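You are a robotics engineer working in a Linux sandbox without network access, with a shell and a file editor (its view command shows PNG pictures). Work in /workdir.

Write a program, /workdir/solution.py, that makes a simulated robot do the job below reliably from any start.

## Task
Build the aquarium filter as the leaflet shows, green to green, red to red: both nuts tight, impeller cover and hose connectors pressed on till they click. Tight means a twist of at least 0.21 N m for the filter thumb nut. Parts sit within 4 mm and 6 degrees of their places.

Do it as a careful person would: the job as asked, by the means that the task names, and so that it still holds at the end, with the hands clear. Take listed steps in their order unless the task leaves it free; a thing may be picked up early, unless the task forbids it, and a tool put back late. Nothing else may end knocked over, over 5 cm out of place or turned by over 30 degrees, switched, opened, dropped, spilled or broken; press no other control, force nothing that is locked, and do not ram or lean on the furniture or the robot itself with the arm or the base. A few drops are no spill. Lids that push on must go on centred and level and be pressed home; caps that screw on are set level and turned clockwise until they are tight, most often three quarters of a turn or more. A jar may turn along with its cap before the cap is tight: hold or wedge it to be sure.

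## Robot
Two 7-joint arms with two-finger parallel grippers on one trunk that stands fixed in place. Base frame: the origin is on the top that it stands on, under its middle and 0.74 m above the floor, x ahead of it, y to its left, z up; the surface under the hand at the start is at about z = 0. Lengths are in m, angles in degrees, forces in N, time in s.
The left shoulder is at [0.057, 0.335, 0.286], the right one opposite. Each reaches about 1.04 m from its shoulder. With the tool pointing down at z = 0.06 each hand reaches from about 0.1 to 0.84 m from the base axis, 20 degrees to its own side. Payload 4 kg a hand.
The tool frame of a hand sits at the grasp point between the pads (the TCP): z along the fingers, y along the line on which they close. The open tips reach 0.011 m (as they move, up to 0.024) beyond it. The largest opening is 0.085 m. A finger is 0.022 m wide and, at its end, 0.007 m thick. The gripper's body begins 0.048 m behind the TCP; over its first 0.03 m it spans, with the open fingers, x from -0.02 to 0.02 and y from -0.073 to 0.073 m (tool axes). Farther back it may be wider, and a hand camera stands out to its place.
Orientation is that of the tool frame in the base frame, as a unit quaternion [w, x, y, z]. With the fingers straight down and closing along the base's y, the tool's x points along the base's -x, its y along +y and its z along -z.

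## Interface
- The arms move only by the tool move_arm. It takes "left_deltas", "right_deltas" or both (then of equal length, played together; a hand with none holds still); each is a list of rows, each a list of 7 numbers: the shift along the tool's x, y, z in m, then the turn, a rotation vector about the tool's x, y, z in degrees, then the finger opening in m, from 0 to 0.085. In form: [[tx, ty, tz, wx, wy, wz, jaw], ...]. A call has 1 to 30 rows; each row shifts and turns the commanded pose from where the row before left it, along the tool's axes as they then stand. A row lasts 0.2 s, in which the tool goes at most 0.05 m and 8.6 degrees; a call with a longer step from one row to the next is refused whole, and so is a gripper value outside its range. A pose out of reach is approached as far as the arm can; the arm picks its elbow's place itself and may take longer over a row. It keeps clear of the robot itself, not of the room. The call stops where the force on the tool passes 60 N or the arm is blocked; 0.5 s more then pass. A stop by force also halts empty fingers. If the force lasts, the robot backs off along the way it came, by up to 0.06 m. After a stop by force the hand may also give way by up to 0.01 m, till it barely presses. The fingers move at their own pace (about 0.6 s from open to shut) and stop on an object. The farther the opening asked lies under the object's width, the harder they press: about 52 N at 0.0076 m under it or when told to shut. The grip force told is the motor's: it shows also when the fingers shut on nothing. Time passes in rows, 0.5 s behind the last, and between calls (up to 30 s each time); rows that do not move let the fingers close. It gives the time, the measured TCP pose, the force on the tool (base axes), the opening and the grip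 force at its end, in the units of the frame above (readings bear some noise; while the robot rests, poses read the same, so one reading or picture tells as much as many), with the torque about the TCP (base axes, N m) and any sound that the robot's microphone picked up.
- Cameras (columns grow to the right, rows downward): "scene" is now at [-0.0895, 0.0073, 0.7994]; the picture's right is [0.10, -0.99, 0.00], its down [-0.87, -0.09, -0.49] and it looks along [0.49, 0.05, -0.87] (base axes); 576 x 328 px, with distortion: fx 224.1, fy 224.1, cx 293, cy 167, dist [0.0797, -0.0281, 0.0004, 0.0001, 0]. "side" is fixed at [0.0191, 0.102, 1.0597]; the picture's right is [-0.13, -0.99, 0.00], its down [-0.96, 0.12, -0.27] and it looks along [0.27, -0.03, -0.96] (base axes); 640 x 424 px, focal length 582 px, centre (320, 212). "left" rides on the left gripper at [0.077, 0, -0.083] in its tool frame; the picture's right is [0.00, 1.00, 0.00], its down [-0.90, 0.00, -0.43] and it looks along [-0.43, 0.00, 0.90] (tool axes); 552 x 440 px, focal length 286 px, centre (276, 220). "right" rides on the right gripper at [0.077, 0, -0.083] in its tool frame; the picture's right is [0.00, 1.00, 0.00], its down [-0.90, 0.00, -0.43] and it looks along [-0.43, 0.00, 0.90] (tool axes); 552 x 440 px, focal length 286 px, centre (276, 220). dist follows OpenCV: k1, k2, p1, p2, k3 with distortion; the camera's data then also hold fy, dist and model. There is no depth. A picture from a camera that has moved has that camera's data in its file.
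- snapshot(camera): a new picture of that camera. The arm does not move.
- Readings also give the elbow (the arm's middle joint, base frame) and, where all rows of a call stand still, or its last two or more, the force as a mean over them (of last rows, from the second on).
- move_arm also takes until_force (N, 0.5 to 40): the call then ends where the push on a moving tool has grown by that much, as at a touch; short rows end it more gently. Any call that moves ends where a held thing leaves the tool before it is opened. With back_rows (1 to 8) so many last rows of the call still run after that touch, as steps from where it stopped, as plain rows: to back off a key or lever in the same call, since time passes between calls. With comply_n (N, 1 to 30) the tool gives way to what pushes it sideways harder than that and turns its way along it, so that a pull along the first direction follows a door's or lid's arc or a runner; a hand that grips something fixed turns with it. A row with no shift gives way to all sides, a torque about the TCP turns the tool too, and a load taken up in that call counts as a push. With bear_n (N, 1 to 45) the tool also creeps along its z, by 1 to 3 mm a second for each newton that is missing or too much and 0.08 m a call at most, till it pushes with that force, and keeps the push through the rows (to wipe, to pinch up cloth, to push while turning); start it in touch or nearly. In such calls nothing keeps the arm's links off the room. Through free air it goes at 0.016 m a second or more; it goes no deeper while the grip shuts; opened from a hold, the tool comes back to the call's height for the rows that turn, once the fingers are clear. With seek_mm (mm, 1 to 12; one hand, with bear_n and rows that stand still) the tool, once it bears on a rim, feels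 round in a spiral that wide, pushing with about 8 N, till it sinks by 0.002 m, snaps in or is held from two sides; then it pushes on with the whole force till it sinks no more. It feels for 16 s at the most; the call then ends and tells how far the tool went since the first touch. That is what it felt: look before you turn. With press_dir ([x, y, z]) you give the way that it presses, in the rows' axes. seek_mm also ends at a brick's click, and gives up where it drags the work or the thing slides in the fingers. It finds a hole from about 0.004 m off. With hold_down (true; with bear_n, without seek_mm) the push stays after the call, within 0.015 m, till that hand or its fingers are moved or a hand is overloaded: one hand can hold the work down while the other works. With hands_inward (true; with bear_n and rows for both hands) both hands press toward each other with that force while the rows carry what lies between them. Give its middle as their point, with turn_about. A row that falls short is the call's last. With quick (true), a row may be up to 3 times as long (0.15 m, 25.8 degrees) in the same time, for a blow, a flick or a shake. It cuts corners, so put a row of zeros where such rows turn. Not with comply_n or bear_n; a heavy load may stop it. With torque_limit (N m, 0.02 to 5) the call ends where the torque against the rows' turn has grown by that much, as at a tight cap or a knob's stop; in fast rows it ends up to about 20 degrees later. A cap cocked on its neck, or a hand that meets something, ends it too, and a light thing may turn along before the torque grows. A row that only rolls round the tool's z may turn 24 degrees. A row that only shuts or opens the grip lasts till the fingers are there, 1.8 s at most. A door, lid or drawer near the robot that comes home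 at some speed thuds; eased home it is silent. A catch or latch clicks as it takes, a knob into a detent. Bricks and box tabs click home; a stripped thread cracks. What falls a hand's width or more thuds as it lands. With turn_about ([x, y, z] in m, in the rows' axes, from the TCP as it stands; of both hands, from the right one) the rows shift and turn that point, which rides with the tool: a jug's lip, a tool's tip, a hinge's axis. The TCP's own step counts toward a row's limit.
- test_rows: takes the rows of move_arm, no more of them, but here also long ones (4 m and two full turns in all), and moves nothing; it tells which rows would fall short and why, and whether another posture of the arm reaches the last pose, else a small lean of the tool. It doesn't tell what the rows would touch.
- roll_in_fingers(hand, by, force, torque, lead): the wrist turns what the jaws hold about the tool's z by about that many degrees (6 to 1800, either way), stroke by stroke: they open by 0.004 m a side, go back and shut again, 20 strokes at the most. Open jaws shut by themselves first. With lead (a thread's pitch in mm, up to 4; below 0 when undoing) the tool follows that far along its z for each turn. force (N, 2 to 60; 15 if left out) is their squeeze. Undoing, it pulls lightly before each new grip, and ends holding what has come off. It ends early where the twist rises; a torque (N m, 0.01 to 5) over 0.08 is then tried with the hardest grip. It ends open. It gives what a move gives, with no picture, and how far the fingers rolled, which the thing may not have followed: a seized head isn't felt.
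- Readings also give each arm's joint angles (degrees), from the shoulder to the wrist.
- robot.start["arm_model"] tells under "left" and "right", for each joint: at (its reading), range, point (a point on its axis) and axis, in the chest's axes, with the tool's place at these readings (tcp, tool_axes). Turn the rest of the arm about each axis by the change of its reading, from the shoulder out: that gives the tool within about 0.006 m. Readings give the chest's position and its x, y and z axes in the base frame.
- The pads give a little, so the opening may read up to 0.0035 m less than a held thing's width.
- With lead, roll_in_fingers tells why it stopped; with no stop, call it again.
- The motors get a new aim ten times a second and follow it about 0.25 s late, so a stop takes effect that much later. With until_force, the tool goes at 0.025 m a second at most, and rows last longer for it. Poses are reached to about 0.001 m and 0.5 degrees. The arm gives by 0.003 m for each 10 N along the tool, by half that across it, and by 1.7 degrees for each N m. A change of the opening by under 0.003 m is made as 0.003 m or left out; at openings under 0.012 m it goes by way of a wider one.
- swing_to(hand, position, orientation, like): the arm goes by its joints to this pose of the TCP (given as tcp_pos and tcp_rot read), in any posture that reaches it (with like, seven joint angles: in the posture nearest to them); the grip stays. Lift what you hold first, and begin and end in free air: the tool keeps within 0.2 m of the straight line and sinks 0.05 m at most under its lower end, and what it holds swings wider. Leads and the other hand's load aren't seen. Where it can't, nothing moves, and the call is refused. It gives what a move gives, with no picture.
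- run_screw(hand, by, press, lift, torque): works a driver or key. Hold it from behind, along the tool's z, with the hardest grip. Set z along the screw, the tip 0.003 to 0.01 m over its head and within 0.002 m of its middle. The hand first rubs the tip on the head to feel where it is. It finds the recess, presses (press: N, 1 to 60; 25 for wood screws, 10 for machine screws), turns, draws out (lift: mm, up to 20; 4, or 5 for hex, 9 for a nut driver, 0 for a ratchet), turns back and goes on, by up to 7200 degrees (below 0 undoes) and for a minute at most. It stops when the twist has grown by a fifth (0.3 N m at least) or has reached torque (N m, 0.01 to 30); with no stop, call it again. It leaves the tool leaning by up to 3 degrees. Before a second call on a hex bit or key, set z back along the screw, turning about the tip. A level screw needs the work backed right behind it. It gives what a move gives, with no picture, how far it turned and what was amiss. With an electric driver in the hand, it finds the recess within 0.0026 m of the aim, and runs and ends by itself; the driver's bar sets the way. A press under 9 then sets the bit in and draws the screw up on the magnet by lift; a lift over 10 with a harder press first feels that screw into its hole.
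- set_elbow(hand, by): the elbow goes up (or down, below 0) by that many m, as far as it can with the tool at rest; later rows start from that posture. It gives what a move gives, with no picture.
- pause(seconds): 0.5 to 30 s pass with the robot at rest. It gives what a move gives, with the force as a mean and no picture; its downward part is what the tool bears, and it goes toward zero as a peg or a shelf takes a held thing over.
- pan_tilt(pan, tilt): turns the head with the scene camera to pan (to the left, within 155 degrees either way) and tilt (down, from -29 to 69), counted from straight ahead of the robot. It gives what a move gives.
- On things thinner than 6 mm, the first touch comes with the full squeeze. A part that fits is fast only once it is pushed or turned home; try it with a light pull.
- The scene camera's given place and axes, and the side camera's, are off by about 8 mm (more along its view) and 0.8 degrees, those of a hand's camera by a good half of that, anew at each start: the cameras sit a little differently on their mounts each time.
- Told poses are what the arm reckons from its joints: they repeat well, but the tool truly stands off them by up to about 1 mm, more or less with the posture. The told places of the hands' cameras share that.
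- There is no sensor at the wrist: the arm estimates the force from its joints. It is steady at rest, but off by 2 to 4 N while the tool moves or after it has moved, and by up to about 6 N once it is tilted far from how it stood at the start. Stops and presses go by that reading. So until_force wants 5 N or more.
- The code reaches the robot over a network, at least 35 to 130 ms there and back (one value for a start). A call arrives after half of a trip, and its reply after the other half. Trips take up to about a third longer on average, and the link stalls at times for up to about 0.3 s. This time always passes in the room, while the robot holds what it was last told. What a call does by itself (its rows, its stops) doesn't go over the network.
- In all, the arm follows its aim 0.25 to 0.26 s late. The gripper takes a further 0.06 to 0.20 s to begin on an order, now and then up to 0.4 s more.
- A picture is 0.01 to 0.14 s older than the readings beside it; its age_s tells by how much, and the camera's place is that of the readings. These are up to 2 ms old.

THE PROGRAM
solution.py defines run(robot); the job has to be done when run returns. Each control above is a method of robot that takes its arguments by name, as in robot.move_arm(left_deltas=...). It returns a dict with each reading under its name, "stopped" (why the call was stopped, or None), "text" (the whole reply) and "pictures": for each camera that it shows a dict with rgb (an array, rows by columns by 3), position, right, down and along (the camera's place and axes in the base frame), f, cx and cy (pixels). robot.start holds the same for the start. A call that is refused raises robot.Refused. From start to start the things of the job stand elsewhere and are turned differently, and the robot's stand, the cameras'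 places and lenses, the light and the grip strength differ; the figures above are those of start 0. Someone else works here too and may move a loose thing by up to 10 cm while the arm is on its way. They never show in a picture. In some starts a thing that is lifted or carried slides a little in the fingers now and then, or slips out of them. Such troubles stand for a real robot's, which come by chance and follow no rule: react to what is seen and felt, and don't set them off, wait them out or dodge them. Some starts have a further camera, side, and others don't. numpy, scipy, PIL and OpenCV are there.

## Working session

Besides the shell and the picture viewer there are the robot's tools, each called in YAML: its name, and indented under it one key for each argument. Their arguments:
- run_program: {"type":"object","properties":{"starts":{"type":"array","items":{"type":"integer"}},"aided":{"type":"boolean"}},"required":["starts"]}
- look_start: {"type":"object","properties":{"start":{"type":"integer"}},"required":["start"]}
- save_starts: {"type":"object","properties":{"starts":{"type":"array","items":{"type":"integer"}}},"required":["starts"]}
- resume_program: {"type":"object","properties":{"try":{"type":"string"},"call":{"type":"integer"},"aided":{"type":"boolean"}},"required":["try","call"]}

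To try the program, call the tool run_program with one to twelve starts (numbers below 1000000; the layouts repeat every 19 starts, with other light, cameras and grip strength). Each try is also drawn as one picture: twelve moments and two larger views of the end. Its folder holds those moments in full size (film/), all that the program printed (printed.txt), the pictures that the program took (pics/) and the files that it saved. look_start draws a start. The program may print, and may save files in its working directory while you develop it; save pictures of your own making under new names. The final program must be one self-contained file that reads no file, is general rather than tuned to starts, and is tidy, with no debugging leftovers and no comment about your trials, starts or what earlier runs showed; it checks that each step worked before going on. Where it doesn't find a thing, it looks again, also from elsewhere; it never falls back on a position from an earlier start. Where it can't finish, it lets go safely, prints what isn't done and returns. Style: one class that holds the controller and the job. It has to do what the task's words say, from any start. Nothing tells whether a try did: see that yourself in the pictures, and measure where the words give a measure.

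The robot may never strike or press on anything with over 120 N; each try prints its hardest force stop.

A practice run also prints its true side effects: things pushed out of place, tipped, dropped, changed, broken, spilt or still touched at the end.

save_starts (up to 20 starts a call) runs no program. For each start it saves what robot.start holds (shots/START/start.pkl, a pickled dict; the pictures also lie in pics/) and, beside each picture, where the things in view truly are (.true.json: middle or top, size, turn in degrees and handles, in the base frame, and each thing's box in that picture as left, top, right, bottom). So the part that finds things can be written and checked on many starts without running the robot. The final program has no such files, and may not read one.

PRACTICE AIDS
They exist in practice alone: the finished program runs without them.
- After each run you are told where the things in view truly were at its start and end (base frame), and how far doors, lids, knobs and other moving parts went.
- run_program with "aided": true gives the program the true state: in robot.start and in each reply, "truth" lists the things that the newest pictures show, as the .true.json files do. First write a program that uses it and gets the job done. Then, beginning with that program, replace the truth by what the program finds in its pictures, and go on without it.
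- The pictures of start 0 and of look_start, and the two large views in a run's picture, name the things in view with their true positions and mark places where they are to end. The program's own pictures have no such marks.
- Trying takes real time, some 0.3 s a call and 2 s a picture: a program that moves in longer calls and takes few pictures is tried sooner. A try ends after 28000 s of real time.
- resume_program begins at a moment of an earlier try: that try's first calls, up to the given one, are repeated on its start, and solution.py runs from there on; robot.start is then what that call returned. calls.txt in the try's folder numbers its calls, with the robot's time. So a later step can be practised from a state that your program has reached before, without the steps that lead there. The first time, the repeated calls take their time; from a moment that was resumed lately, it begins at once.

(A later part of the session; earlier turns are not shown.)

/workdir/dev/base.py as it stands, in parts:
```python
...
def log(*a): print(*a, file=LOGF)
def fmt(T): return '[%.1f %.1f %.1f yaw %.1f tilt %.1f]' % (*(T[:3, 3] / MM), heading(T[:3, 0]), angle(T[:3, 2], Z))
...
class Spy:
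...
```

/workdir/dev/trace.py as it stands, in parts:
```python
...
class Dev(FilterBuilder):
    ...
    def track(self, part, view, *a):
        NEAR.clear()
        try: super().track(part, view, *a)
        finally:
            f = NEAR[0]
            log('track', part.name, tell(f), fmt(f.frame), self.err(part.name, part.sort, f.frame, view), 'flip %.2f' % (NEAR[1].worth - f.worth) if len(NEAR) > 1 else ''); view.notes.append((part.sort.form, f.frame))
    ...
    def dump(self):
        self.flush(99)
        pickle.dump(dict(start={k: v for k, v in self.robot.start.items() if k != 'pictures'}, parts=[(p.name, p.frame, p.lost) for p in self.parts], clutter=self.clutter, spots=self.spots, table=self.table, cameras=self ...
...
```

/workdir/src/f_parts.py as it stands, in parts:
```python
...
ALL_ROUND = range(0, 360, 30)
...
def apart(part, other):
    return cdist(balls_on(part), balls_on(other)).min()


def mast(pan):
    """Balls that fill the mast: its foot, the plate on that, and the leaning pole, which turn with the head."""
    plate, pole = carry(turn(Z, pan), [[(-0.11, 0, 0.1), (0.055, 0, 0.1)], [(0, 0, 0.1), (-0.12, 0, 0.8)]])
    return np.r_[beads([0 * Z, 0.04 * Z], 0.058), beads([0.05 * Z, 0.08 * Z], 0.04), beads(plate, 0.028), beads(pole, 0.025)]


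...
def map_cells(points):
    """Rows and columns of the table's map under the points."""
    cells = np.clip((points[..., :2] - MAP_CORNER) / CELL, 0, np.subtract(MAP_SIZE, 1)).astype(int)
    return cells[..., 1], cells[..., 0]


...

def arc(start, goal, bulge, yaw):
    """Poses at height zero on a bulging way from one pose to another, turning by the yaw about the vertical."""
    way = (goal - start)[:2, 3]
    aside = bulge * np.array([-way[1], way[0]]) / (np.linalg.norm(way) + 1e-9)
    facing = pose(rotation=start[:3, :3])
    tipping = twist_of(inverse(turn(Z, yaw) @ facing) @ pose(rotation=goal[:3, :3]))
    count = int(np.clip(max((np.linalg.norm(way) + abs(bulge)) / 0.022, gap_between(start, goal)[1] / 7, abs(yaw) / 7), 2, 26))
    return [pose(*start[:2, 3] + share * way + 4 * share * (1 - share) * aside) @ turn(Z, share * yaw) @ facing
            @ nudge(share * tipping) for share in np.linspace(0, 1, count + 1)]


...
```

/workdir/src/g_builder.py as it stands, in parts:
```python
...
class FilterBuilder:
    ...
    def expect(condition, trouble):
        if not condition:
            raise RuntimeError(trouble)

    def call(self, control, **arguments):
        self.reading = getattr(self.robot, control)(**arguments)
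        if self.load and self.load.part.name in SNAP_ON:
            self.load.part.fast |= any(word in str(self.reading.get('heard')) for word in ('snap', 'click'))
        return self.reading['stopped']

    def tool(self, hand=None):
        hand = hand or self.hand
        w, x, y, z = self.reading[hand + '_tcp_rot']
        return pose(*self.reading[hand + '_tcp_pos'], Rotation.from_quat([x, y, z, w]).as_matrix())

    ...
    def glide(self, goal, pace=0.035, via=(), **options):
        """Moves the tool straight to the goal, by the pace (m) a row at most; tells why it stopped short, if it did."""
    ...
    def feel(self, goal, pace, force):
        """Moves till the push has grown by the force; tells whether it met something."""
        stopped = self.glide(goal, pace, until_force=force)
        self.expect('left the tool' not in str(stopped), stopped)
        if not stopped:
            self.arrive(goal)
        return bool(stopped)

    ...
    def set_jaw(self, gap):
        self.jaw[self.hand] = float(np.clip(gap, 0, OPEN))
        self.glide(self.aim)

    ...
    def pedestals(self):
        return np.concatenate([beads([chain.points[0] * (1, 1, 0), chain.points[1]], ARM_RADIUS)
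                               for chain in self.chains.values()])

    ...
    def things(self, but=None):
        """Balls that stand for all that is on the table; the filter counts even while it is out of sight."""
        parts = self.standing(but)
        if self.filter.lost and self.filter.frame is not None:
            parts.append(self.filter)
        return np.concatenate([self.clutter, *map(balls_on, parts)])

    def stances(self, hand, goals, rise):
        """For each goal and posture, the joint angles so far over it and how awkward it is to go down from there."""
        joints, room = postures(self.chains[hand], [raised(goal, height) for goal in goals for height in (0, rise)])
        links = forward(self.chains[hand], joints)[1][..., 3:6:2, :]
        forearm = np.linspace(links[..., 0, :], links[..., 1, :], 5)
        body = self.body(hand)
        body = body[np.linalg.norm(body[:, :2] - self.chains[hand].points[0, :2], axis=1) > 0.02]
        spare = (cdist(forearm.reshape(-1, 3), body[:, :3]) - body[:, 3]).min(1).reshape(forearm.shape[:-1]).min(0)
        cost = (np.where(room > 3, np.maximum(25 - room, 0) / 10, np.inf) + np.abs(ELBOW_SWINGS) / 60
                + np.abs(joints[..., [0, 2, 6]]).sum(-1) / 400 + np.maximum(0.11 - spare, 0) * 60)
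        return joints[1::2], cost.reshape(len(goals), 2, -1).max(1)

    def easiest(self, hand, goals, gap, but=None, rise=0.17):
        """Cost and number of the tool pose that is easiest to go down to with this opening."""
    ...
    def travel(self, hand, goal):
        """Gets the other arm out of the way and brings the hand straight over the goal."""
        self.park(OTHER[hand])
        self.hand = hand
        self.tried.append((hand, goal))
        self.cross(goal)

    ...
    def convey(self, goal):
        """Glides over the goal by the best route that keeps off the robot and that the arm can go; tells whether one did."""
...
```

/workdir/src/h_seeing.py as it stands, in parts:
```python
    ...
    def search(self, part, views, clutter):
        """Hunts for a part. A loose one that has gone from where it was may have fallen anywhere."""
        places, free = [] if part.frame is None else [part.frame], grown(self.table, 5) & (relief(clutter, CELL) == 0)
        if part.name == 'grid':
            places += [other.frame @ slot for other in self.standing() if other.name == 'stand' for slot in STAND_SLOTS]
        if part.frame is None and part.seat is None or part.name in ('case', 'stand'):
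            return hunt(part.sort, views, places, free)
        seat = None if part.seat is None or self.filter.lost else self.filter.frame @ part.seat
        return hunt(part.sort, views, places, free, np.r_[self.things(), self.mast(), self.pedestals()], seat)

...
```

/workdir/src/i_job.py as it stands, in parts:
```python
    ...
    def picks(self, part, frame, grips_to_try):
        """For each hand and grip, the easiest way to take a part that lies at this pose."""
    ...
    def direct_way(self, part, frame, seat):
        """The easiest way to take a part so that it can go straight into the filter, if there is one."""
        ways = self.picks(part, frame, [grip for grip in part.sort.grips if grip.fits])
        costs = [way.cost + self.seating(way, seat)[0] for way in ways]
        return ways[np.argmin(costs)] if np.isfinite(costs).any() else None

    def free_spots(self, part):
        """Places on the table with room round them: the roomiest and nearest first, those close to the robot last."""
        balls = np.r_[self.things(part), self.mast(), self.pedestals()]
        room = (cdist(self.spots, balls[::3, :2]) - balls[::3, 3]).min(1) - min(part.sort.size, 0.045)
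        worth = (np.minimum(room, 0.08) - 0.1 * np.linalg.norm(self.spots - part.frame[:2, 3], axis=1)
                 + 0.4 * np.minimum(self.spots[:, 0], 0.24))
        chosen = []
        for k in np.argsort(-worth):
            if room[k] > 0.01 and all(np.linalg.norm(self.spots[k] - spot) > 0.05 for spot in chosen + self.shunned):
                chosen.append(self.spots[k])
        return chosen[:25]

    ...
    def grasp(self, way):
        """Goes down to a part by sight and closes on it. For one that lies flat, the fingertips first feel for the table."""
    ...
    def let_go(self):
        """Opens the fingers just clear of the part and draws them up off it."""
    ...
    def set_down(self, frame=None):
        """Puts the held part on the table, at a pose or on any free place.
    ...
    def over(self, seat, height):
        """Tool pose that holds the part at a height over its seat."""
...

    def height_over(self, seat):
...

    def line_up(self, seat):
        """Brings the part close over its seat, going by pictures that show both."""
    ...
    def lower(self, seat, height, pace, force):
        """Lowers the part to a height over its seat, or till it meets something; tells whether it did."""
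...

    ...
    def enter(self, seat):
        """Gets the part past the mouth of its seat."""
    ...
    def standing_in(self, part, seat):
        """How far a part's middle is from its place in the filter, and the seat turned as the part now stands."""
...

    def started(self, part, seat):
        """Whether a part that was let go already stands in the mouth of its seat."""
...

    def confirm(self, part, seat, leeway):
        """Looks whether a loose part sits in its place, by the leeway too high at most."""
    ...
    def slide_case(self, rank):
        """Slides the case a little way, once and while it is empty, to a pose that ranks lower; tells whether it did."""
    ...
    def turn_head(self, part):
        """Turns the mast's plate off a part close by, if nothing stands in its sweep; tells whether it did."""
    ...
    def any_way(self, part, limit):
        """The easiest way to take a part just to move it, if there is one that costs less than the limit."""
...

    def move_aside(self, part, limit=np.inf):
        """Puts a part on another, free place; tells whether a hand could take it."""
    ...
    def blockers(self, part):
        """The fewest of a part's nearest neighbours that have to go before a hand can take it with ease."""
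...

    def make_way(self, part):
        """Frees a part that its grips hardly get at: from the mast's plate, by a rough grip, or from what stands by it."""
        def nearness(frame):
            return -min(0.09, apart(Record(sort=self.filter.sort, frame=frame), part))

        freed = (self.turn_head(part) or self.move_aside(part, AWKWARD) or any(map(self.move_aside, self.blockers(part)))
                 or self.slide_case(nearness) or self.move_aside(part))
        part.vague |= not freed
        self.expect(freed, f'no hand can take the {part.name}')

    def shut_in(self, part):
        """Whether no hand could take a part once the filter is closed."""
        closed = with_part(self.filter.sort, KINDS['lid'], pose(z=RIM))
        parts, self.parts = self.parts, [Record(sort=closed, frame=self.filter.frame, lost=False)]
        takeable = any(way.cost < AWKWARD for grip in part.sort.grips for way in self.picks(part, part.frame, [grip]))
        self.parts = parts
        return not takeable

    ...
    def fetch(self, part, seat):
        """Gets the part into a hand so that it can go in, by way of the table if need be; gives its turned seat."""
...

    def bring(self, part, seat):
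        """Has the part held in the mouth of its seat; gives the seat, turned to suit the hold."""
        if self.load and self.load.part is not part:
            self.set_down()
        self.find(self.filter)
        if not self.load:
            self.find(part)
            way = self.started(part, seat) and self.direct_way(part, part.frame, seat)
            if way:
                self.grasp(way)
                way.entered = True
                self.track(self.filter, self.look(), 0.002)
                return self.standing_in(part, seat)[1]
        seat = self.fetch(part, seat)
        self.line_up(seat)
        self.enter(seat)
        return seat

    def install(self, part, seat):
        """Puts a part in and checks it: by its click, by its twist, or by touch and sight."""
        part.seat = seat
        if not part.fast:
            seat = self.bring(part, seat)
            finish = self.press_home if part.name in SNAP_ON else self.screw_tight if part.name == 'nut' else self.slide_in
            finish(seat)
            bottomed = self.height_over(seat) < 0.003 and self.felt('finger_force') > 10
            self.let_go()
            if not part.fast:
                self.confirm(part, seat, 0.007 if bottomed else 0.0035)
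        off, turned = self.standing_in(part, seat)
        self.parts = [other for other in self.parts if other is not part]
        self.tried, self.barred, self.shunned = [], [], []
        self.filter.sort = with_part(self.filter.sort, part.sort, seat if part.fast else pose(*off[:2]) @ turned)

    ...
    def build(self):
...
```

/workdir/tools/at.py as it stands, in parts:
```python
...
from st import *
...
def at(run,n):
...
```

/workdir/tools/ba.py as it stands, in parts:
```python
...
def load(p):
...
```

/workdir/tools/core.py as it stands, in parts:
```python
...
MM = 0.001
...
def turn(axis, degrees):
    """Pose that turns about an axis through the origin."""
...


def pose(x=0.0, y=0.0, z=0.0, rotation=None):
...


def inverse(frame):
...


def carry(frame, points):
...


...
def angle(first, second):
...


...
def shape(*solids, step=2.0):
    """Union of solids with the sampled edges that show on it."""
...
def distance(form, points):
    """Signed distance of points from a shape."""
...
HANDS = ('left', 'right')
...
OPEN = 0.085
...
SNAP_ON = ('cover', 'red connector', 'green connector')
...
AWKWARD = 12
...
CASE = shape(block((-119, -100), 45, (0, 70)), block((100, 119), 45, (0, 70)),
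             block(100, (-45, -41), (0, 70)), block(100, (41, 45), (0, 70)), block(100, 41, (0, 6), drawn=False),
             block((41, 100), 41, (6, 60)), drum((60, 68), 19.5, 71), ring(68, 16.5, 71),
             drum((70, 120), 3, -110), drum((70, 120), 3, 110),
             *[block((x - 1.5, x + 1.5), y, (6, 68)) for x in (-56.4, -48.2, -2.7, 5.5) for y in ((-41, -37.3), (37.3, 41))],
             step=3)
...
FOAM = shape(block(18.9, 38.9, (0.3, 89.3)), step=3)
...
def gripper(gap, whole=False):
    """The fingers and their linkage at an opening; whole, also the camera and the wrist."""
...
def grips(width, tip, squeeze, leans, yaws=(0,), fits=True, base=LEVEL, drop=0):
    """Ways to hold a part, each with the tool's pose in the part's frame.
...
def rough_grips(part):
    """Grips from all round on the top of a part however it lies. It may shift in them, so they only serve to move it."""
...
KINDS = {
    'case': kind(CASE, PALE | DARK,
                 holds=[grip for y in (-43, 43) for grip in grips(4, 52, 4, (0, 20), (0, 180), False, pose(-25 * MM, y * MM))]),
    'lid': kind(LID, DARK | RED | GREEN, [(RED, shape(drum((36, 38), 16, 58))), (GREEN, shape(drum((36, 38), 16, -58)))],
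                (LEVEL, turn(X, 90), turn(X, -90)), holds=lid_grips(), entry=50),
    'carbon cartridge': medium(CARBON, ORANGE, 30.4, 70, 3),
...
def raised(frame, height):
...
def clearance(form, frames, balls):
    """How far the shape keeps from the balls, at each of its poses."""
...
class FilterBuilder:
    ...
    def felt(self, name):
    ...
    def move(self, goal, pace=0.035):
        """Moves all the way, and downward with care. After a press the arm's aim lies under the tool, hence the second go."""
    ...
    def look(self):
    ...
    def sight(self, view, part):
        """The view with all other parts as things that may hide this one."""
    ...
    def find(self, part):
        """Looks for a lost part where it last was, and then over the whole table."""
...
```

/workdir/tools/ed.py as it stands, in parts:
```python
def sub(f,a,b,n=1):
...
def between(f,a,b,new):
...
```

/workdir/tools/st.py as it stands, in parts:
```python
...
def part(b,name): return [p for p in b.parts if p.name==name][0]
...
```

```bash
cd /workdir/tools; cat > e.py <<'E'
from ed import *
between('src/i_job.py', "    def bring(self", "        off, turned = self.standing_in(part, seat)\n        self.parts", '''    def take_again(self, way, seat):
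        """Takes hold of a part that already stands in its seat, and brings a foam over the middle; gives the turned seat."""
        self.grasp(way)
        way.entered = True
        self.track(self.filter, self.look(), 0.002)
        seat = self.standing_in(way.part, seat)[1]
        if way.part.sort.form is FOAM:
            self.move(raised(self.aim, 0.01), 0.002)
            self.move(self.over(seat, 0.01))
        return seat

    def bring(self, part, seat):
        """Has the part held in the mouth of its seat; gives the seat, turned to suit the hold."""
        if self.load and self.load.part is not part:
            self.set_down()
        self.find(self.filter)
        if not self.load:
            self.find(part)
            way = self.started(part, seat) and self.direct_way(part, part.frame, seat)
            if way:
                return self.take_again(way, seat)
        seat = self.fetch(part, seat)
        self.line_up(seat)
        self.enter(seat)
        return seat

    def put_in(self, part, seat):
        """Puts a part in and checks it: by its click, by its twist, or by touch and sight."""
        seat = self.bring(part, seat)
        finish = self.press_home if part.name in SNAP_ON else self.screw_tight if part.name == 'nut' else self.slide_in
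        finish(seat)
        bottomed = self.height_over(seat) < 0.003 and self.felt('finger_force') > 10
        self.let_go()
        if not part.fast:
            self.confirm(part, seat, 0.007 if bottomed else 0.0035)

    def install(self, part, seat):
        """Adds a part to the filter. A foam has play in its chamber and is set anew till it stands in the middle."""
        part.seat = seat
        if not part.fast:
            self.put_in(part, seat)
        for _ in range(3):
            if part.sort.form is FOAM and abs(self.standing_in(part, seat)[0][0]) > 0.0016:
                self.put_in(part, seat)
''')
E
python3 e.py; sed -n 60,72p ../dev/trace.py | cut -c1-260; sed -n 52,60p ../dev/trace.py | cut -c1-260; cat st.py | head -30
cat > incase.py <<'E'
from at import *
import time
def slanted(part,slants):
    made = []
    for yaw,slant in itertools.product(range(0, 180, 15),slants):
        facing=turn(Z,yaw)@turn(X,slant)
        points = carry(inverse(facing) @ part.frame, part.sort.skin)
        points = points[points[:, 2] > points[:, 2].max() - 0.03]
        low, high = points.min(0), points.max(0)
        base = inverse(part.frame) @ facing @ pose(*(low + high)[:2] / 2, low[2])
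        width = round((high - low)[1] / MM)
        if width * MM < OPEN - 0.008:
            made += grips(width, 3+abs(slant)/3, width, (0, 15, 30), (0, 180), False, base)
    return [Record(**{**vars(grip), 'rough': True}) for grip in made]
b=at('030_152',70); rng=np.random.default_rng(1)
for name in ('impeller','cover'):
    p=next(p for p in b.parts if p.name==name); R=[]
    while len(R)<24:
        k=rng.integers(len(p.sort.rests)) if name=='cover' else 1
        f=pose(rng.uniform(-.1,.041),rng.uniform(-.041,.041),0.006)@turn(Z,rng.uniform(0,360))@p.sort.rests[k]
        if distance(CASE,carry(raised(f,0.001),p.sort.skin)).min()<0: continue
        p.frame=b.filter.frame@f; p.lost=False; t=time.time()
        r=[bool(b.any_way(p,np.inf)), bool(b.picks(p,p.frame,slanted(p,(-18,18))))]; R.append(r)
        print(name,k,(carry(f,p.sort.middle)*1e3).round(),r,'%.0fs'%(time.time()-t))
    R=np.array(R); print(name,R[:,0].mean(),R.any(1).mean())
E
export OMP_NUM_THREADS=1; timeout 560 python3 incase.py
```

```text
            log('confirm', part.name, 'lost' if part.lost else '', 'off', (off / MM).round(1), 'leeway', leeway, 'tilt %.1f' % angle(part.frame[:3, 2], Z), self.err(part.name, part.sort, part.frame, v)); v.notes.append((part.sort.form, part.frame))
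    def height_over(self, seat):
        if getattr(self, 'hn', 0) != self.robot.n: log('   at', fmtw(inverse(self.filter.frame @ seat) @ self.tool() @ self.load.hold))
        self.hn = self.robot.n; return super().height_over(seat)
    def grasp(self, way):
        log('pick', way.part.name, way.hand, 'lean', way.grip.lean, 'rough' if way.grip.rough else 'fits' if way.grip.fits else 'w%.0f' % (way.grip.width / MM), 'cost %.1f' % way.cost, 'cpu %.0f' % time.process_time()); super().grasp(way)
    def set_down(self, frame=None):
        free = frame is None; frame = self.any_place() if free else frame; log('set down', fmt(frame), 'anywhere' * free); super().set_down(frame)
    def persist(self, step, *a, **k): self.step = a[0].name if a else step.__name__; log('=====', self.step, '#%d' % self.robot.n); return super().persist(step, *a, **k)
    def __setattr__(self, k, v):
        if k == 'setback' and v: self.note(v)
        super().__setattr__(k, v)
    def note(self, trouble): log('SETBACK #%d' % self.robot.n, trouble); self.setbacks.append('%s #%d: %s' % (self.step, self.robot.n, str(trouble)[:50]))
        finally:
            if MATCHES:
                f = MATCHES[-1]; view.notes.append((L.part.sort.form, f.frame)); view.held = f.frame
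                log('load', L.part.name, 'score %.2f fill %.2f n %d tries %d' % (f.score, f.fill, f.count, len(MATCHES)), 'change', fmtw(inverse(view.tool) @ f.frame @ inverse(hold)), self.err(L.part.name, L.part.sort, f.frame, view))
    def confirm(self, part, seat, leeway):
        try: super().confirm(part, seat, leeway)
        finally:
            v = self.views[-1]; off = self.standing_in(part, seat)[0]
            log('confirm', part.name, 'lost' if part.lost else '', 'off', (off / MM).round(1), 'leeway', leeway, 'tilt %.1f' % angle(part.frame[:3, 2], Z), self.err(part.name, part.sort, part.frame, v)); v.notes.append((part.sort.form, part.frame))
# builder in the final state of a run
from sv import *
def final(run):
    st=show.load(run); b=FilterBuilder(Record(start=st['start'])); b.clutter,b.spots,b.cameras=st['clutter'],st['spots'],st['cameras']
    left=list(st['parts']); keep=[]
    for p in b.parts:
        k=next((k for k,q in enumerate(left) if q[0]==p.name),None)
        if k is not None: _,p.frame,p.lost=left.pop(k); keep.append(p)
    b.parts=keep; return b
def part(b,name): return [p for p in b.parts if p.name==name][0]
def why(b,p,top=10,grips=None):
    print(p.name,fmt(p.frame)); rows=[]
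    for grip in grips or p.sort.grips:
        for k,t in enumerate([p.frame@t@grip.frame for t in p.sort.twins[:1 if grip.rough else None]]):
            if not points_down(t): continue
            t2=raised(t,max(0,MM-lowest(gripper(grip.width),t))); whole=gripper(min(OPEN,grip.width+.008),True)
            if lowest(whole,t2)<0: continue
            fr=[raised(t2,h) for h in (0,.02,.05,.1,.17)]; P=min((clearance(whole,fr,balls_on(q)).min(),q.name) for q in b.standing(p)); C=clearance(whole,fr,b.clutter).min()
            for h in HANDS:
                c=b.stances(h,[t2],0.17)[1].min(); c0=b.stances(h,[t2],0.08)[1].min()
                r=dict(parts=P,clutter=(C,''),body0=(clearance(whole,fr[:3],b.body(h)).min(),''),body=(clearance(whole,fr,b.body(h)).min(),''))
                rows.append((min(r['parts'][0],r['clutter'][0],r['body0'][0])-(0.02 if c0>20 else 0),h[0],grip.lean,'w%.0f'%(grip.width/MM),'toolz',t2[:3,2].round(2),'x',t2[:3,0].round(1),'cost %.1f %.1f'%(c0,c),{a:(round(x/MM),n) if n else round(x/MM) for a,(x,n) in r.items()}))
    for r in sorted(rows,key=lambda r:-r[0])[:top]: print('  ',*r[1:])Traceback (most recent call last):
  File "/workdir/tools/incase.py", line 15, in <module>
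    b=at('030_152',70); rng=np.random.default_rng(1)
  File "/workdir/tools/at.py", line 7, in at
    st=show.load(run); b=FilterBuilder(Record(start=st['start'])); b.spots,b.cameras=st['spots'],st['cameras']; b.table=st.get('table',b.table)
  File "/workdir/tools/show.py", line 3, in load
    def load(run): return pickle.load(open(folder(run)+'/state.pkl','rb'))
                                           ~~~~~~^^^^^
  File "/workdir/tools/show.py", line 2, in folder
    def folder(run): return sorted(glob.glob(f'/workdir/runs/{run}*'))[-1]
                            ~~~~~~~~~~~~~~~~~~~~~~~~~~~~~~~~~~~~~~~~~~^^^^
IndexError: list index out of range
```

```bash
cd /workdir/tools; sed -i "s/030_152/030_start152/" incase.py; export OMP_NUM_THREADS=1; timeout 560 python3 incase.py
```

```text
(no output)
```

```bash
cd /workdir/tools; export OMP_NUM_THREADS=1; timeout 150 python3 -u incase.py
```

```text
impeller 1 [17. -7. 18.] [False, False] 38s
impeller 1 [-60.  -1.  18.] [False, True] 32s
impeller 1 [10.  9. 18.] [False, False] 40s
impeller 1 [-28.   1.  18.] [True, False] 20s
```

```bash
cd /workdir/tools; cat > incase.py <<'E'
from at import *
import time
case=np.pad(KINDS['case'].skin,((0,0),(0,1)))
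def ok(p):
    for g in rough_grips(p):
        if g.lean>20: continue
        t=p.frame@g.frame
        if abs(t[0,1])<0.8: continue
        if clearance(gripper(min(OPEN,g.width+.008),True),[t],case).min()>0.0007: return True
    return False
rng=np.random.default_rng(1)
for name,ks in (('impeller',(1,2)),('cover',(1,2,3))):
  for k in ks:
    s=KINDS[name]; row=[]
    for u in range(-55,6,10):
        n=0
        for _ in range(6):
            p=Record(sort=s,frame=pose(u*MM,rng.uniform(-.008,.008),0.006)@turn(Z,rng.uniform(0,360))@s.rests[k]); n+=ok(p)
        row.append(n)
    print(name,k,row)
E
export OMP_NUM_THREADS=1; time timeout 400 python3 -u incase.py
```

```text
impeller 1 [0, 0, 6, 6, 3, 0, 0]
impeller 2 [3, 6, 6, 6, 6, 6, 6]
cover 1 [0, 6, 6, 6, 6, 6, 2]
cover 2 [0, 4, 6, 6, 6, 6, 4]
cover 3 [0, 0, 6, 6, 6, 0, 0]
real	0m20.001s
user	0m19.411s
sys	0m0.103s
```

```bash
cd /workdir/tools; cat > e.py <<'E'
from ed import *
sub('src/g_builder.py', "    def stances(self", '''    def obstacles(self, but=None):
        """Balls that stand for all that is on the table, the robot's fixed parts included."""
        return np.r_[self.things(but), self.mast(), self.pedestals()]

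    def stances(self''')
sub('src/i_job.py', "np.r_[self.things(part), self.mast(), self.pedestals()]", "self.obstacles(part)", 0)
sub('src/h_seeing.py', "np.r_[self.things(), self.mast(), self.pedestals()]", "self.obstacles()")
sub('src/f_parts.py', "def arc(start", '''def toward_room(place, balls):
    """Level shift from a place toward the middle of the room that the higher of the balls leave round it."""
    balls = balls[balls[:, 2] + balls[:, 3] > place[2]]
    away, rooms = balls[:, :2] - place[:2], np.full(len(ALL_ROUND), 0.12)
    sectors = np.rint(np.degrees(np.arctan2(away[:, 1], away[:, 0])) / ALL_ROUND.step).astype(int)
    np.minimum.at(rooms, sectors, np.linalg.norm(away, axis=1) - balls[:, 3])
    return 2 * np.mean([room * turn(Z, yaw)[:3, 0] for room, yaw in zip(rooms, ALL_ROUND)], 0)


def arc(start''')
between('src/i_job.py', "    def make_way(self", "    def shut_in", '''    def draw_out(self, part):
        """Draws a part a little way toward more room, with the shut fingers on its top; tells whether a hand could."""
        points = carry(part.frame, part.sort.skin)
        top = points[points[:, 2] > points[:, 2].max() - 0.002].mean(0)
        shift = toward_room(top, self.obstacles(part))
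        if np.linalg.norm(shift) < 0.004 or not self.table[map_cells(top + 2 * shift)]:
            return False
        for lean in (0, 25, 50):
            tools = [grip.frame for grip in grips(0, 0, 0, [lean], ALL_ROUND, base=pose(*top))]
            (_, k), hand = min(((self.easiest(hand, tools, 0, part), hand) for hand in HANDS), key=lambda way: way[0][0])
            if k is not None:
                self.jaw[hand], part.vague = 0.0, True
                self.travel(hand, tools[k])
                self.move(raised(tools[k], 0.015))
                self.feel(raised(tools[k], -0.006), MM, 5)
                self.glide(raised(self.aim, -0.002))
                self.glide(pose(*shift) @ self.aim, 0.003, until_force=12)
                self.move(raised(self.aim, 0.08))
                self.set_jaw(OPEN)
                return True
        return False

    def make_way(self, part):
        """Frees a part that its grips hardly get at, by moving the mast's plate, what stands by it, or the part itself."""
        def nearness(frame):
            return -min(0.09, apart(Record(sort=self.filter.sort, frame=frame), part))

        freed = (self.turn_head(part) or self.move_aside(part, AWKWARD) or any(map(self.move_aside, self.blockers(part)))
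                 or self.slide_case(nearness) or self.move_aside(part) or self.draw_out(part))
        part.vague |= not freed
        self.expect(freed, f'no hand can take the {part.name}')

''')
E
python3 e.py; cd ..; cat > dev/drop3.py <<'E'
# test harness: drops impeller and cover into the case, sets the foams off centre
import random
class Drop(Dev):
    def line_up(self, seat):
        L = self.load; r = self.rng
        if L.part.name not in ('impeller', 'cover') or hasattr(L.part, 'once'): return super().line_up(seat)
        L.part.once = 1
        for _ in range(20):
            p = carry(self.filter.frame, [r.choice([r.uniform(-0.078, -0.05), r.uniform(0, 0.018), r.uniform(0, 0.018)]), r.uniform(-0.017, 0.017), 0])
            goal = self.over(seat, L.part.sort.entry + 0.02); goal = pose(*(p - carry(goal @ L.hold, L.part.sort.middle))[:2]) @ goal
            if self.convey(goal): break
        jaw = self.jaw[self.hand]; self.set_jaw(L.grip.width + 0.008); self.call('pause', seconds=0.5)
        log('DROP', L.part.name, '#%d' % self.robot.n, '->', (self.tool()[:3, 3] * 1e3).round().tolist()); self.glide(raised(self.aim, 0.03)); self.set_jaw(jaw)
        raise RuntimeError('the held thing left the tool')
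    def slide_in(self, seat):
        p = self.load.part
        if p.sort.form is FOAM and not hasattr(p, 'once'):
            p.once = 1; d = self.rng.uniform(0.0025, 0.004) * (self.rng.choice([-1, 1]) if p.name == 'blue foam' else 1)
            self.lower(seat, 0.015, 0.003, 9); self.glide(pose(*d * self.filter.frame[:2, 0]) @ self.aim); log('DROP offset', p.name, round(d / MM, 1))
        super().slide_in(seat)
    def draw_out(self, part):
        log('pick DRAW', part.name, (carry(inverse(self.filter.frame) @ part.frame, part.sort.middle) / MM).round(), 'tilt %.0f' % angle(part.frame[:3, 2], Z), '#%d' % self.robot.n, 'cpu %.0f' % time.process_time()); return super().draw_out(part)
def run(robot):
    d = Drop(Spy(robot)); d.robot.dev = d; d.rng = random.Random(int(robot.start['pictures']['scene']['rgb'].sum()))
    try: d.build()
    except Exception: log(traceback.format_exc()); print(traceback.format_exc()[-500:])
    d.robot.snapshot(camera=d.hand); d.robot.snapshot(camera='scene')
    log('FINAL', ' '.join('%s(%.1f %.1f %.1f t%.0f)' % (k[0][:5], *v[:4]) for k, v in d.robot.inside.items()))
    log('END', d.setbacks); print(len(d.setbacks), 'setbacks'); d.dump()
E
python3 tools/build.py dev/base.py dev/trace.py dev/drop3.py
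cd tools; cat > t.py <<'E'
from at import *
import time
b=at('030_start152',70); p=part(b,'impeller')
for u,v in ((19,-5),(22,22),(-80,20),(-60,0)):
    p.frame=b.filter.frame@pose(u*MM,v*MM,0.006)@turn(Z,70)@p.sort.rests[1]; p.lost=False
    def tr(h,g): print(h,fmt(inverse(b.filter.frame)@g)); raise KeyError
    b.travel=tr; t=time.time()
    print(toward_room(carry(p.frame,p.sort.middle),b.obstacles(p))@b.filter.frame[:3,:3]/MM)
    try: print(b.draw_out(p))
    except KeyError: print(time.time()-t)
E
python3 t.py
```

```text
2313 lines
[-2.76013912e+01  4.21090168e+00 -7.80298647e-03]
right [23.8 8.2 60.9 yaw 178.9 tilt 180.0]
0.396472692489624
[-2.19174224e+01 -1.96813054e+01  6.60071039e-04]
False
[ 2.21443111e+01 -1.84486937e+01  1.07477571e-02]
False
[ 1.46910850e+01 -1.07422637e-01  3.51780576e-03]
right [-55.2 13.2 60.9 yaw -1.1 tilt 180.0]
0.3298683166503906
```

```bash
cd /workdir/tools; cat > e.py <<'E'
from ed import *
sub('src/i_job.py', '''        for lean in (0, 25, 50):
            tools = [grip.frame for grip in grips(0, 0, 0, [lean], ALL_ROUND, base=pose(*top))]''', '''        for lean, ahead in itertools.product((0, 25, 50), (0, 0.005, 0.01)):
            touch = pose(*top + ahead * shift / np.linalg.norm(shift))
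            tools = [grip.frame for grip in grips(0, 0, 0, [lean], range(0, 360, 15), base=touch)]''')
E
python3 e.py; cat > t.py <<'E'
from at import *
import time
b=at('030_start152',70); p=part(b,'impeller'); rng=np.random.default_rng(0); n=0
while n<30:
    f=pose(rng.uniform(-.1,.041),rng.uniform(-.041,.041),0.006)@turn(Z,rng.uniform(0,360))@p.sort.rests[1]
    if not 0<distance(shape(*CASE.solids[:4],CASE.solids[5]),carry(f,p.sort.skin)).min()<0.002: continue
    n+=1; p.frame=b.filter.frame@f; p.lost=False
    def tr(h,g): print('ok%.0f'%(180-angle(g[:3,2],Z)),end=' '); raise KeyError
    b.travel=tr
    try: print(b.draw_out(p),fmt(f),end=' ')
    except KeyError: pass
E
python3 t.py; cd ..; python3 tools/build.py dev/base.py dev/trace.py dev/drop3.py
```

```text
ok0 ok0 ok0 ok0 ok0 ok0 ok0 ok0 ok0 ok0 ok0 ok0 ok0 ok0 ok0 ok0 ok0 ok0 ok0 ok0 ok0 ok0 ok0 ok0 ok0 ok0 ok0 ok0 ok0 ok0 2314 lines
```

run_program:
  starts: [171,172,176,178,190,199]
  aided: true

```text
start 171: the program ran to its end; ended at 2681 s after 1011 calls; force stops 0; side effects: none; picture: runs/034_start171/film.png
truly, at the start (base frame, m): filter case middle [0.309, 0.07, 0.06], turned -89.0 degrees; filter impeller middle [0.166, 0.185, 0.022], turned 175.0 degrees; filter grid middle [0.282, 0.359, 0.05], turned -102.0 degrees; filter grid middle [0.273, 0.315, 0.05], turned -102.0 degrees; black filter foam middle [0.45, 0.264, 0.045], turned -62.0 degrees; blue filter foam middle [0.441, 0.169, 0.045], turned -152.0 degrees; carbon cartridge middle [0.456, 0.374, 0.045], turned 159.0 degrees; filter lid middle [0.44, -0.038, 0.028], turned 100.0 degrees; impeller cover middle [0.247, -0.113, 0.017], turned -145.0 degrees; filter thumb nut middle [0.228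, -0.203, 0.009], turned 85.0 degrees; filter thumb nut middle [0.262, -0.269, 0.009], turned -164.0 degrees; green hose connector middle [0.367, -0.205, 0.011], turned -158.0 degrees; red hose connector middle [0.211, -0.326, 0.011], turned -21.0 degrees; aquarium filter leaflet middle [0.623, 0.018, 0.133], turned -91.0 degrees; drip stand middle [0.272, 0.311, 0.013], turned -102.0 degrees; fountain crown middle [0.385, 0.468, 0.01], turned -90.0 degrees
truly, at the end (base frame, m): filter case middle [0.309, 0.07, 0.06], turned -89.0 degrees; filter impeller middle [0.31, 0.0, 0.054], turned 150.0 degrees; filter grid middle [0.282, 0.359, 0.05], turned -102.0 degrees; filter grid middle [0.273, 0.315, 0.05], turned -102.0 degrees; black filter foam middle [0.45, 0.264, 0.045], turned -62.0 degrees; blue filter foam middle [0.441, 0.169, 0.045], turned -152.0 degrees; carbon cartridge middle [0.456, 0.374, 0.045], turned 159.0 degrees; filter lid middle [0.44, -0.038, 0.028], turned 100.0 degrees; impeller cover middle [0.326, 0.145, 0.023], turned -140.0 degrees; filter thumb nut middle [0.228, -0.203, 0.009], turned 85.0 degrees; filter thumb nut middle [0.262, -0.269, 0.009], turned -164.0 degrees; green hose connector middle [0.367, -0.205, 0.011], turned -158.0 degrees; red hose connector middle [0.211, -0.326, 0.011], turned -21.0 degrees
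Stopped: the cover is not to be found. Not fitted: cover, grid, grid, carbon cartridge, blue foam, black foam, lid, nut, nut, red connector, green connector.
10 setbacks

start 172: the program ran to its end; ended at 2315 s after 893 calls; force stops 0; side effects: none; picture: runs/034_start172/film.png
truly, at the start (base frame, m): filter case middle [0.291, 0.065, 0.06], turned -89.0 degrees; filter impeller middle [0.207, -0.013, 0.022], turned 136.0 degrees; filter grid middle [0.263, 0.361, 0.05], turned -81.0 degrees; filter grid middle [0.27, 0.317, 0.05], turned -81.0 degrees; black filter foam middle [0.406, 0.393, 0.045], turned 120.0 degrees; blue filter foam middle [0.398, 0.157, 0.045], turned 81.0 degrees; carbon cartridge middle [0.11, 0.106, 0.045], turned 48.0 degrees; filter lid middle [0.429, -0.032, 0.028], turned -95.0 degrees; impeller cover middle [0.322, -0.132, 0.017], turned 176.0 degrees; filter thumb nut middle [0.115, -0.02, 0.009], turned 50.0 degrees; filter thumb nut middle [0.387, -0.227, 0.009], turned 167.0 degrees; green hose connector middle [0.053, -0.151, 0.011], turned -51.0 degrees; red hose connector middle [0.112, -0.081, 0.011], turned -179.0 degrees; aquarium filter leaflet middle [0.633, 0.017, 0.133], turned -87.0 degrees; fountain crown middle [0.385, 0.468, 0.01], turned -90.0 degrees; drip stand middle [0.271, 0.312, 0.013], turned -81.0 degrees
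truly, at the end (base frame, m): filter case middle [0.291, 0.065, 0.06], turned -89.0 degrees; filter impeller middle [0.292, -0.006, 0.054], turned 31.0 degrees; filter grid middle [0.263, 0.361, 0.05], turned -81.0 degrees; filter grid middle [0.27, 0.317, 0.05], turned -81.0 degrees; black filter foam middle [0.406, 0.393, 0.045], turned 120.0 degrees; blue filter foam middle [0.398, 0.157, 0.045], turned 81.0 degrees; carbon cartridge middle [0.11, 0.106, 0.045], turned 48.0 degrees; filter lid middle [0.429, -0.032, 0.028], turned -95.0 degrees; impeller cover middle [0.302, 0.059, 0.023], turned -176.0 degrees; filter thumb nut middle [0.115, -0.02, 0.009], turned 50.0 degrees; filter thumb nut middle [0.387, -0.227, 0.009], turned 167.0 degrees; green hose connector middle [0.053, -0.151, 0.011], turned -51.0 degrees; red hose connector middle [0.112, -0.081, 0.011], turned -179.0 degrees
Stopped: the cover is not to be found. Not fitted: cover, grid, grid, carbon cartridge, blue foam, black foam, lid, nut, nut, red connector, green connector.
10 setbacks

start 176: the program ran to its end; ended at 2434 s after 895 calls; force stops 0; side effects: none; picture: runs/034_start176/film.png
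truly, at the start (base frame, m): filter case middle [0.192, -0.03, 0.06], turned -82.0 degrees; filter impeller middle [0.021, 0.163, 0.022], turned -97.0 degrees; filter grid middle [0.219, 0.234, 0.05], turned -106.0 degrees; filter grid middle [0.206, 0.191, 0.05], turned -106.0 degrees; black filter foam middle [0.397, 0.201, 0.045], turned 109.0 degrees; blue filter foam middle [0.298, 0.34, 0.045], turned 121.0 degrees; carbon cartridge middle [0.321, 0.033, 0.045], turned -97.0 degrees; filter lid middle [0.352, -0.132, 0.028], turned -89.0 degrees; impeller cover middle [0.073, -0.12, 0.017], turned 110.0 degrees; filter thumb nut middle [0.175, -0.225, 0.009], turned 77.0 degrees; filter thumb nut middle [0.286, -0.303, 0.009], turned -136.0 degrees; green hose connector middle [0.064, -0.232, 0.011], turned -13.0 degrees; red hose connector middle [0.223, -0.317, 0.011], turned 170.0 degrees; aquarium filter leaflet middle [0.533, -0.06, 0.133], turned -88.0 degrees; mailer leaflet middle [0.761, -0.07, 0.133], turned 90.0 degrees
truly, at the end (base frame, m): filter case middle [0.192, -0.03, 0.06], turned -82.0 degrees; filter impeller middle [0.201, -0.1, 0.054], turned -142.0 degrees; filter grid middle [0.219, 0.234, 0.05], turned -106.0 degrees; filter grid middle [0.206, 0.191, 0.05], turned -106.0 degrees; black filter foam middle [0.397, 0.201, 0.045], turned 109.0 degrees; blue filter foam middle [0.298, 0.34, 0.045], turned 121.0 degrees; carbon cartridge middle [0.321, 0.033, 0.045], turned -97.0 degrees; filter lid middle [0.352, -0.132, 0.028], turned -89.0 degrees; impeller cover middle [0.182, 0.023, 0.023], turned 155.0 degrees; filter thumb nut middle [0.175, -0.225, 0.009], turned 77.0 degrees; filter thumb nut middle [0.286, -0.303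, 0.009], turned -136.0 degrees; green hose connector middle [0.064, -0.232, 0.011], turned -13.0 degrees; red hose connector middle [0.223, -0.317, 0.011], turned 170.0 degrees
Stopped: the cover is not to be found. Not fitted: cover, grid, grid, carbon cartridge, blue foam, black foam, lid, nut, nut, red connector, green connector.
10 setbacks

start 178: the program ran to its end; ended at 2631 s after 964 calls; force stops 0; side effects: none; picture: runs/034_start178/film.png
truly, at the start (base frame, m): filter case middle [0.282, -0.038, 0.06], turned -89.0 degrees; filter impeller middle [0.286, 0.234, 0.022], turned -158.0 degrees; filter grid middle [0.156, 0.25, 0.05], turned -62.0 degrees; filter grid middle [0.177, 0.211, 0.05], turned -62.0 degrees; black filter foam middle [0.411, 0.242, 0.045], turned 74.0 degrees; blue filter foam middle [0.404, 0.138, 0.045], turned -95.0 degrees; carbon cartridge middle [0.473, 0.048, 0.045], turned 103.0 degrees; filter lid middle [0.432, -0.126, 0.028], turned 72.0 degrees; impeller cover middle [0.094, -0.07, 0.017], turned 65.0 degrees; filter thumb nut middle [0.179, -0.131, 0.009], turned -26.0 degrees; filter thumb nut middle [0.409, -0.323, 0.009], turned -124.0 degrees; green hose connector middle [0.23, -0.268, 0.011], turned -34.0 degrees; red hose connector middle [0.159, -0.298, 0.011], turned -64.0 degrees; aquarium filter leaflet middle [0.631, -0.032, 0.133], turned -91.0 degrees; drip stand middle [0.179, 0.207, 0.013], turned -62.0 degrees; fountain crown middle [0.385, 0.368, 0.01], turned -90.0 degrees
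truly, at the end (base frame, m): filter case middle [0.282, -0.038, 0.06], turned -89.0 degrees; filter impeller middle [0.284, -0.108, 0.054], turned 151.0 degrees; filter grid middle [0.156, 0.25, 0.05], turned -62.0 degrees; filter grid middle [0.177, 0.211, 0.05], turned -62.0 degrees; black filter foam middle [0.411, 0.242, 0.045], turned 74.0 degrees; blue filter foam middle [0.404, 0.138, 0.045], turned -95.0 degrees; carbon cartridge middle [0.473, 0.048, 0.045], turned 103.0 degrees; filter lid middle [0.581, 0.339, 0.028], turned 102.0 degrees; impeller cover middle [0.267, -0.046, 0.023], turned 62.0 degrees; filter thumb nut middle [0.179, -0.131, 0.009], turned -26.0 degrees; filter thumb nut middle [0.409, -0.323, 0.009], turned -124.0 degrees; green hose connector middle [0.23, -0.268, 0.011], turned -34.0 degrees; red hose connector middle [0.159, -0.298, 0.011], turned -64.0 degrees; fountain crown middle [0.385, 0.368, 0.01], turned -90.0 degrees; small fountain tier middle [0.405, 0.46, 0.017], turned -90.0 degrees
Stopped: the right hand cannot look round. Not fitted: cover, grid, grid, carbon cartridge, blue foam, black foam, lid, nut, nut, red connector, green connector.
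11 setbacks

start 190: the program ran to its end; ended at 2264 s after 876 calls; force stops 0; side effects: none; picture: runs/034_start190/film.png
truly, at the start (base frame, m): filter case middle [0.309, 0.071, 0.06], turned -89.0 degrees; filter impeller middle [0.166, 0.185, 0.022], turned 176.0 degrees; filter grid middle [0.282, 0.359, 0.05], turned -102.0 degrees; filter grid middle [0.273, 0.315, 0.05], turned -102.0 degrees; black filter foam middle [0.45, 0.264, 0.045], turned -62.0 degrees; blue filter foam middle [0.441, 0.169, 0.045], turned -152.0 degrees; carbon cartridge middle [0.456, 0.374, 0.045], turned 159.0 degrees; filter lid middle [0.44, -0.038, 0.028], turned 100.0 degrees; impeller cover middle [0.247, -0.112, 0.017], turned -145.0 degrees; filter thumb nut middle [0.228, -0.203, 0.009], turned 85.0 degrees; filter thumb nut middle [0.262, -0.269, 0.009], turned -164.0 degrees; green hose connector middle [0.367, -0.205, 0.011], turned -158.0 degrees; red hose connector middle [0.211, -0.325, 0.011], turned -21.0 degrees; aquarium filter leaflet middle [0.623, 0.019, 0.133], turned -91.0 degrees; drip stand middle [0.272, 0.311, 0.013], turned -102.0 degrees; fountain crown middle [0.385, 0.468, 0.01], turned -90.0 degrees
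truly, at the end (base frame, m): filter case middle [0.309, 0.071, 0.06], turned -89.0 degrees; filter impeller middle [0.31, 0.0, 0.054], turned 91.0 degrees; filter grid middle [0.282, 0.359, 0.05], turned -102.0 degrees; filter grid middle [0.273, 0.315, 0.05], turned -102.0 degrees; black filter foam middle [0.45, 0.264, 0.045], turned -62.0 degrees; blue filter foam middle [0.441, 0.169, 0.045], turned -152.0 degrees; carbon cartridge middle [0.456, 0.374, 0.045], turned 159.0 degrees; filter lid middle [0.44, -0.038, 0.028], turned 100.0 degrees; impeller cover middle [0.303, 0.057, 0.023], turned -142.0 degrees; filter thumb nut middle [0.228, -0.203, 0.009], turned 85.0 degrees; filter thumb nut middle [0.262, -0.269, 0.009], turned -164.0 degrees; green hose connector middle [0.367, -0.205, 0.011], turned -158.0 degrees; red hose connector middle [0.211, -0.325, 0.011], turned -21.0 degrees
Stopped: the cover is not to be found. Not fitted: cover, grid, grid, carbon cartridge, blue foam, black foam, lid, nut, nut, red connector, green connector.
11 setbacks

start 199: the program ran to its end; ended at 5243 s after 1647 calls; force stops 0; side effects: none; picture: runs/034_start199/film.png
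truly, at the start (base frame, m): filter case middle [0.299, -0.12, 0.06], turned -80.0 degrees; filter impeller middle [0.254, 0.103, 0.022], turned 56.0 degrees; filter grid middle [0.209, 0.263, 0.05], turned -70.0 degrees; filter grid middle [0.225, 0.221, 0.05], turned -70.0 degrees; black filter foam middle [0.535, 0.236, 0.045], turned -95.0 degrees; blue filter foam middle [0.37, 0.19, 0.045], turned 131.0 degrees; carbon cartridge middle [0.446, 0.037, 0.045], turned -48.0 degrees; filter lid middle [0.446, -0.154, 0.028], turned -89.0 degrees; impeller cover middle [0.113, 0.016, 0.017], turned 139.0 degrees; filter thumb nut middle [0.161, -0.129, 0.009], turned 171.0 degrees; filter thumb nut middle [0.344, -0.297, 0.009], turned 164.0 degrees; green hose connector middle [0.268, -0.325, 0.011], turned -79.0 degrees; red hose connector middle [0.27, -0.425, 0.011], turned 97.0 degrees; aquarium filter leaflet middle [0.627, -0.113, 0.133], turned -85.0 degrees
truly, at the end (base frame, m): filter case middle [0.299, -0.121, 0.06], turned -80.0 degrees; filter impeller middle [0.313, -0.19, 0.054], turned -140.0 degrees; filter grid middle [0.209, 0.263, 0.05], turned -70.0 degrees; filter grid middle [0.225, 0.221, 0.05], turned -70.0 degrees; black filter foam middle [0.535, 0.236, 0.045], turned -95.0 degrees; blue filter foam middle [0.37, 0.19, 0.045], turned 131.0 degrees; carbon cartridge middle [0.446, 0.037, 0.045], turned -48.0 degrees; filter lid middle [0.446, -0.154, 0.028], turned -89.0 degrees; impeller cover middle [0.296, -0.132, 0.023], turned -84.0 degrees; filter thumb nut middle [0.161, -0.129, 0.009], turned 171.0 degrees; filter thumb nut middle [0.344, -0.297, 0.009], turned 164.0 degrees; green hose connector middle [0.268, -0.325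, 0.011], turned -79.0 degrees; red hose connector middle [0.27, -0.425, 0.011], turned 97.0 degrees
Stopped: the cover is not to be found. Not fitted: cover, grid, grid, carbon cartridge, blue foam, black foam, lid, nut, nut, red connector, green connector.
14 setbacks
```

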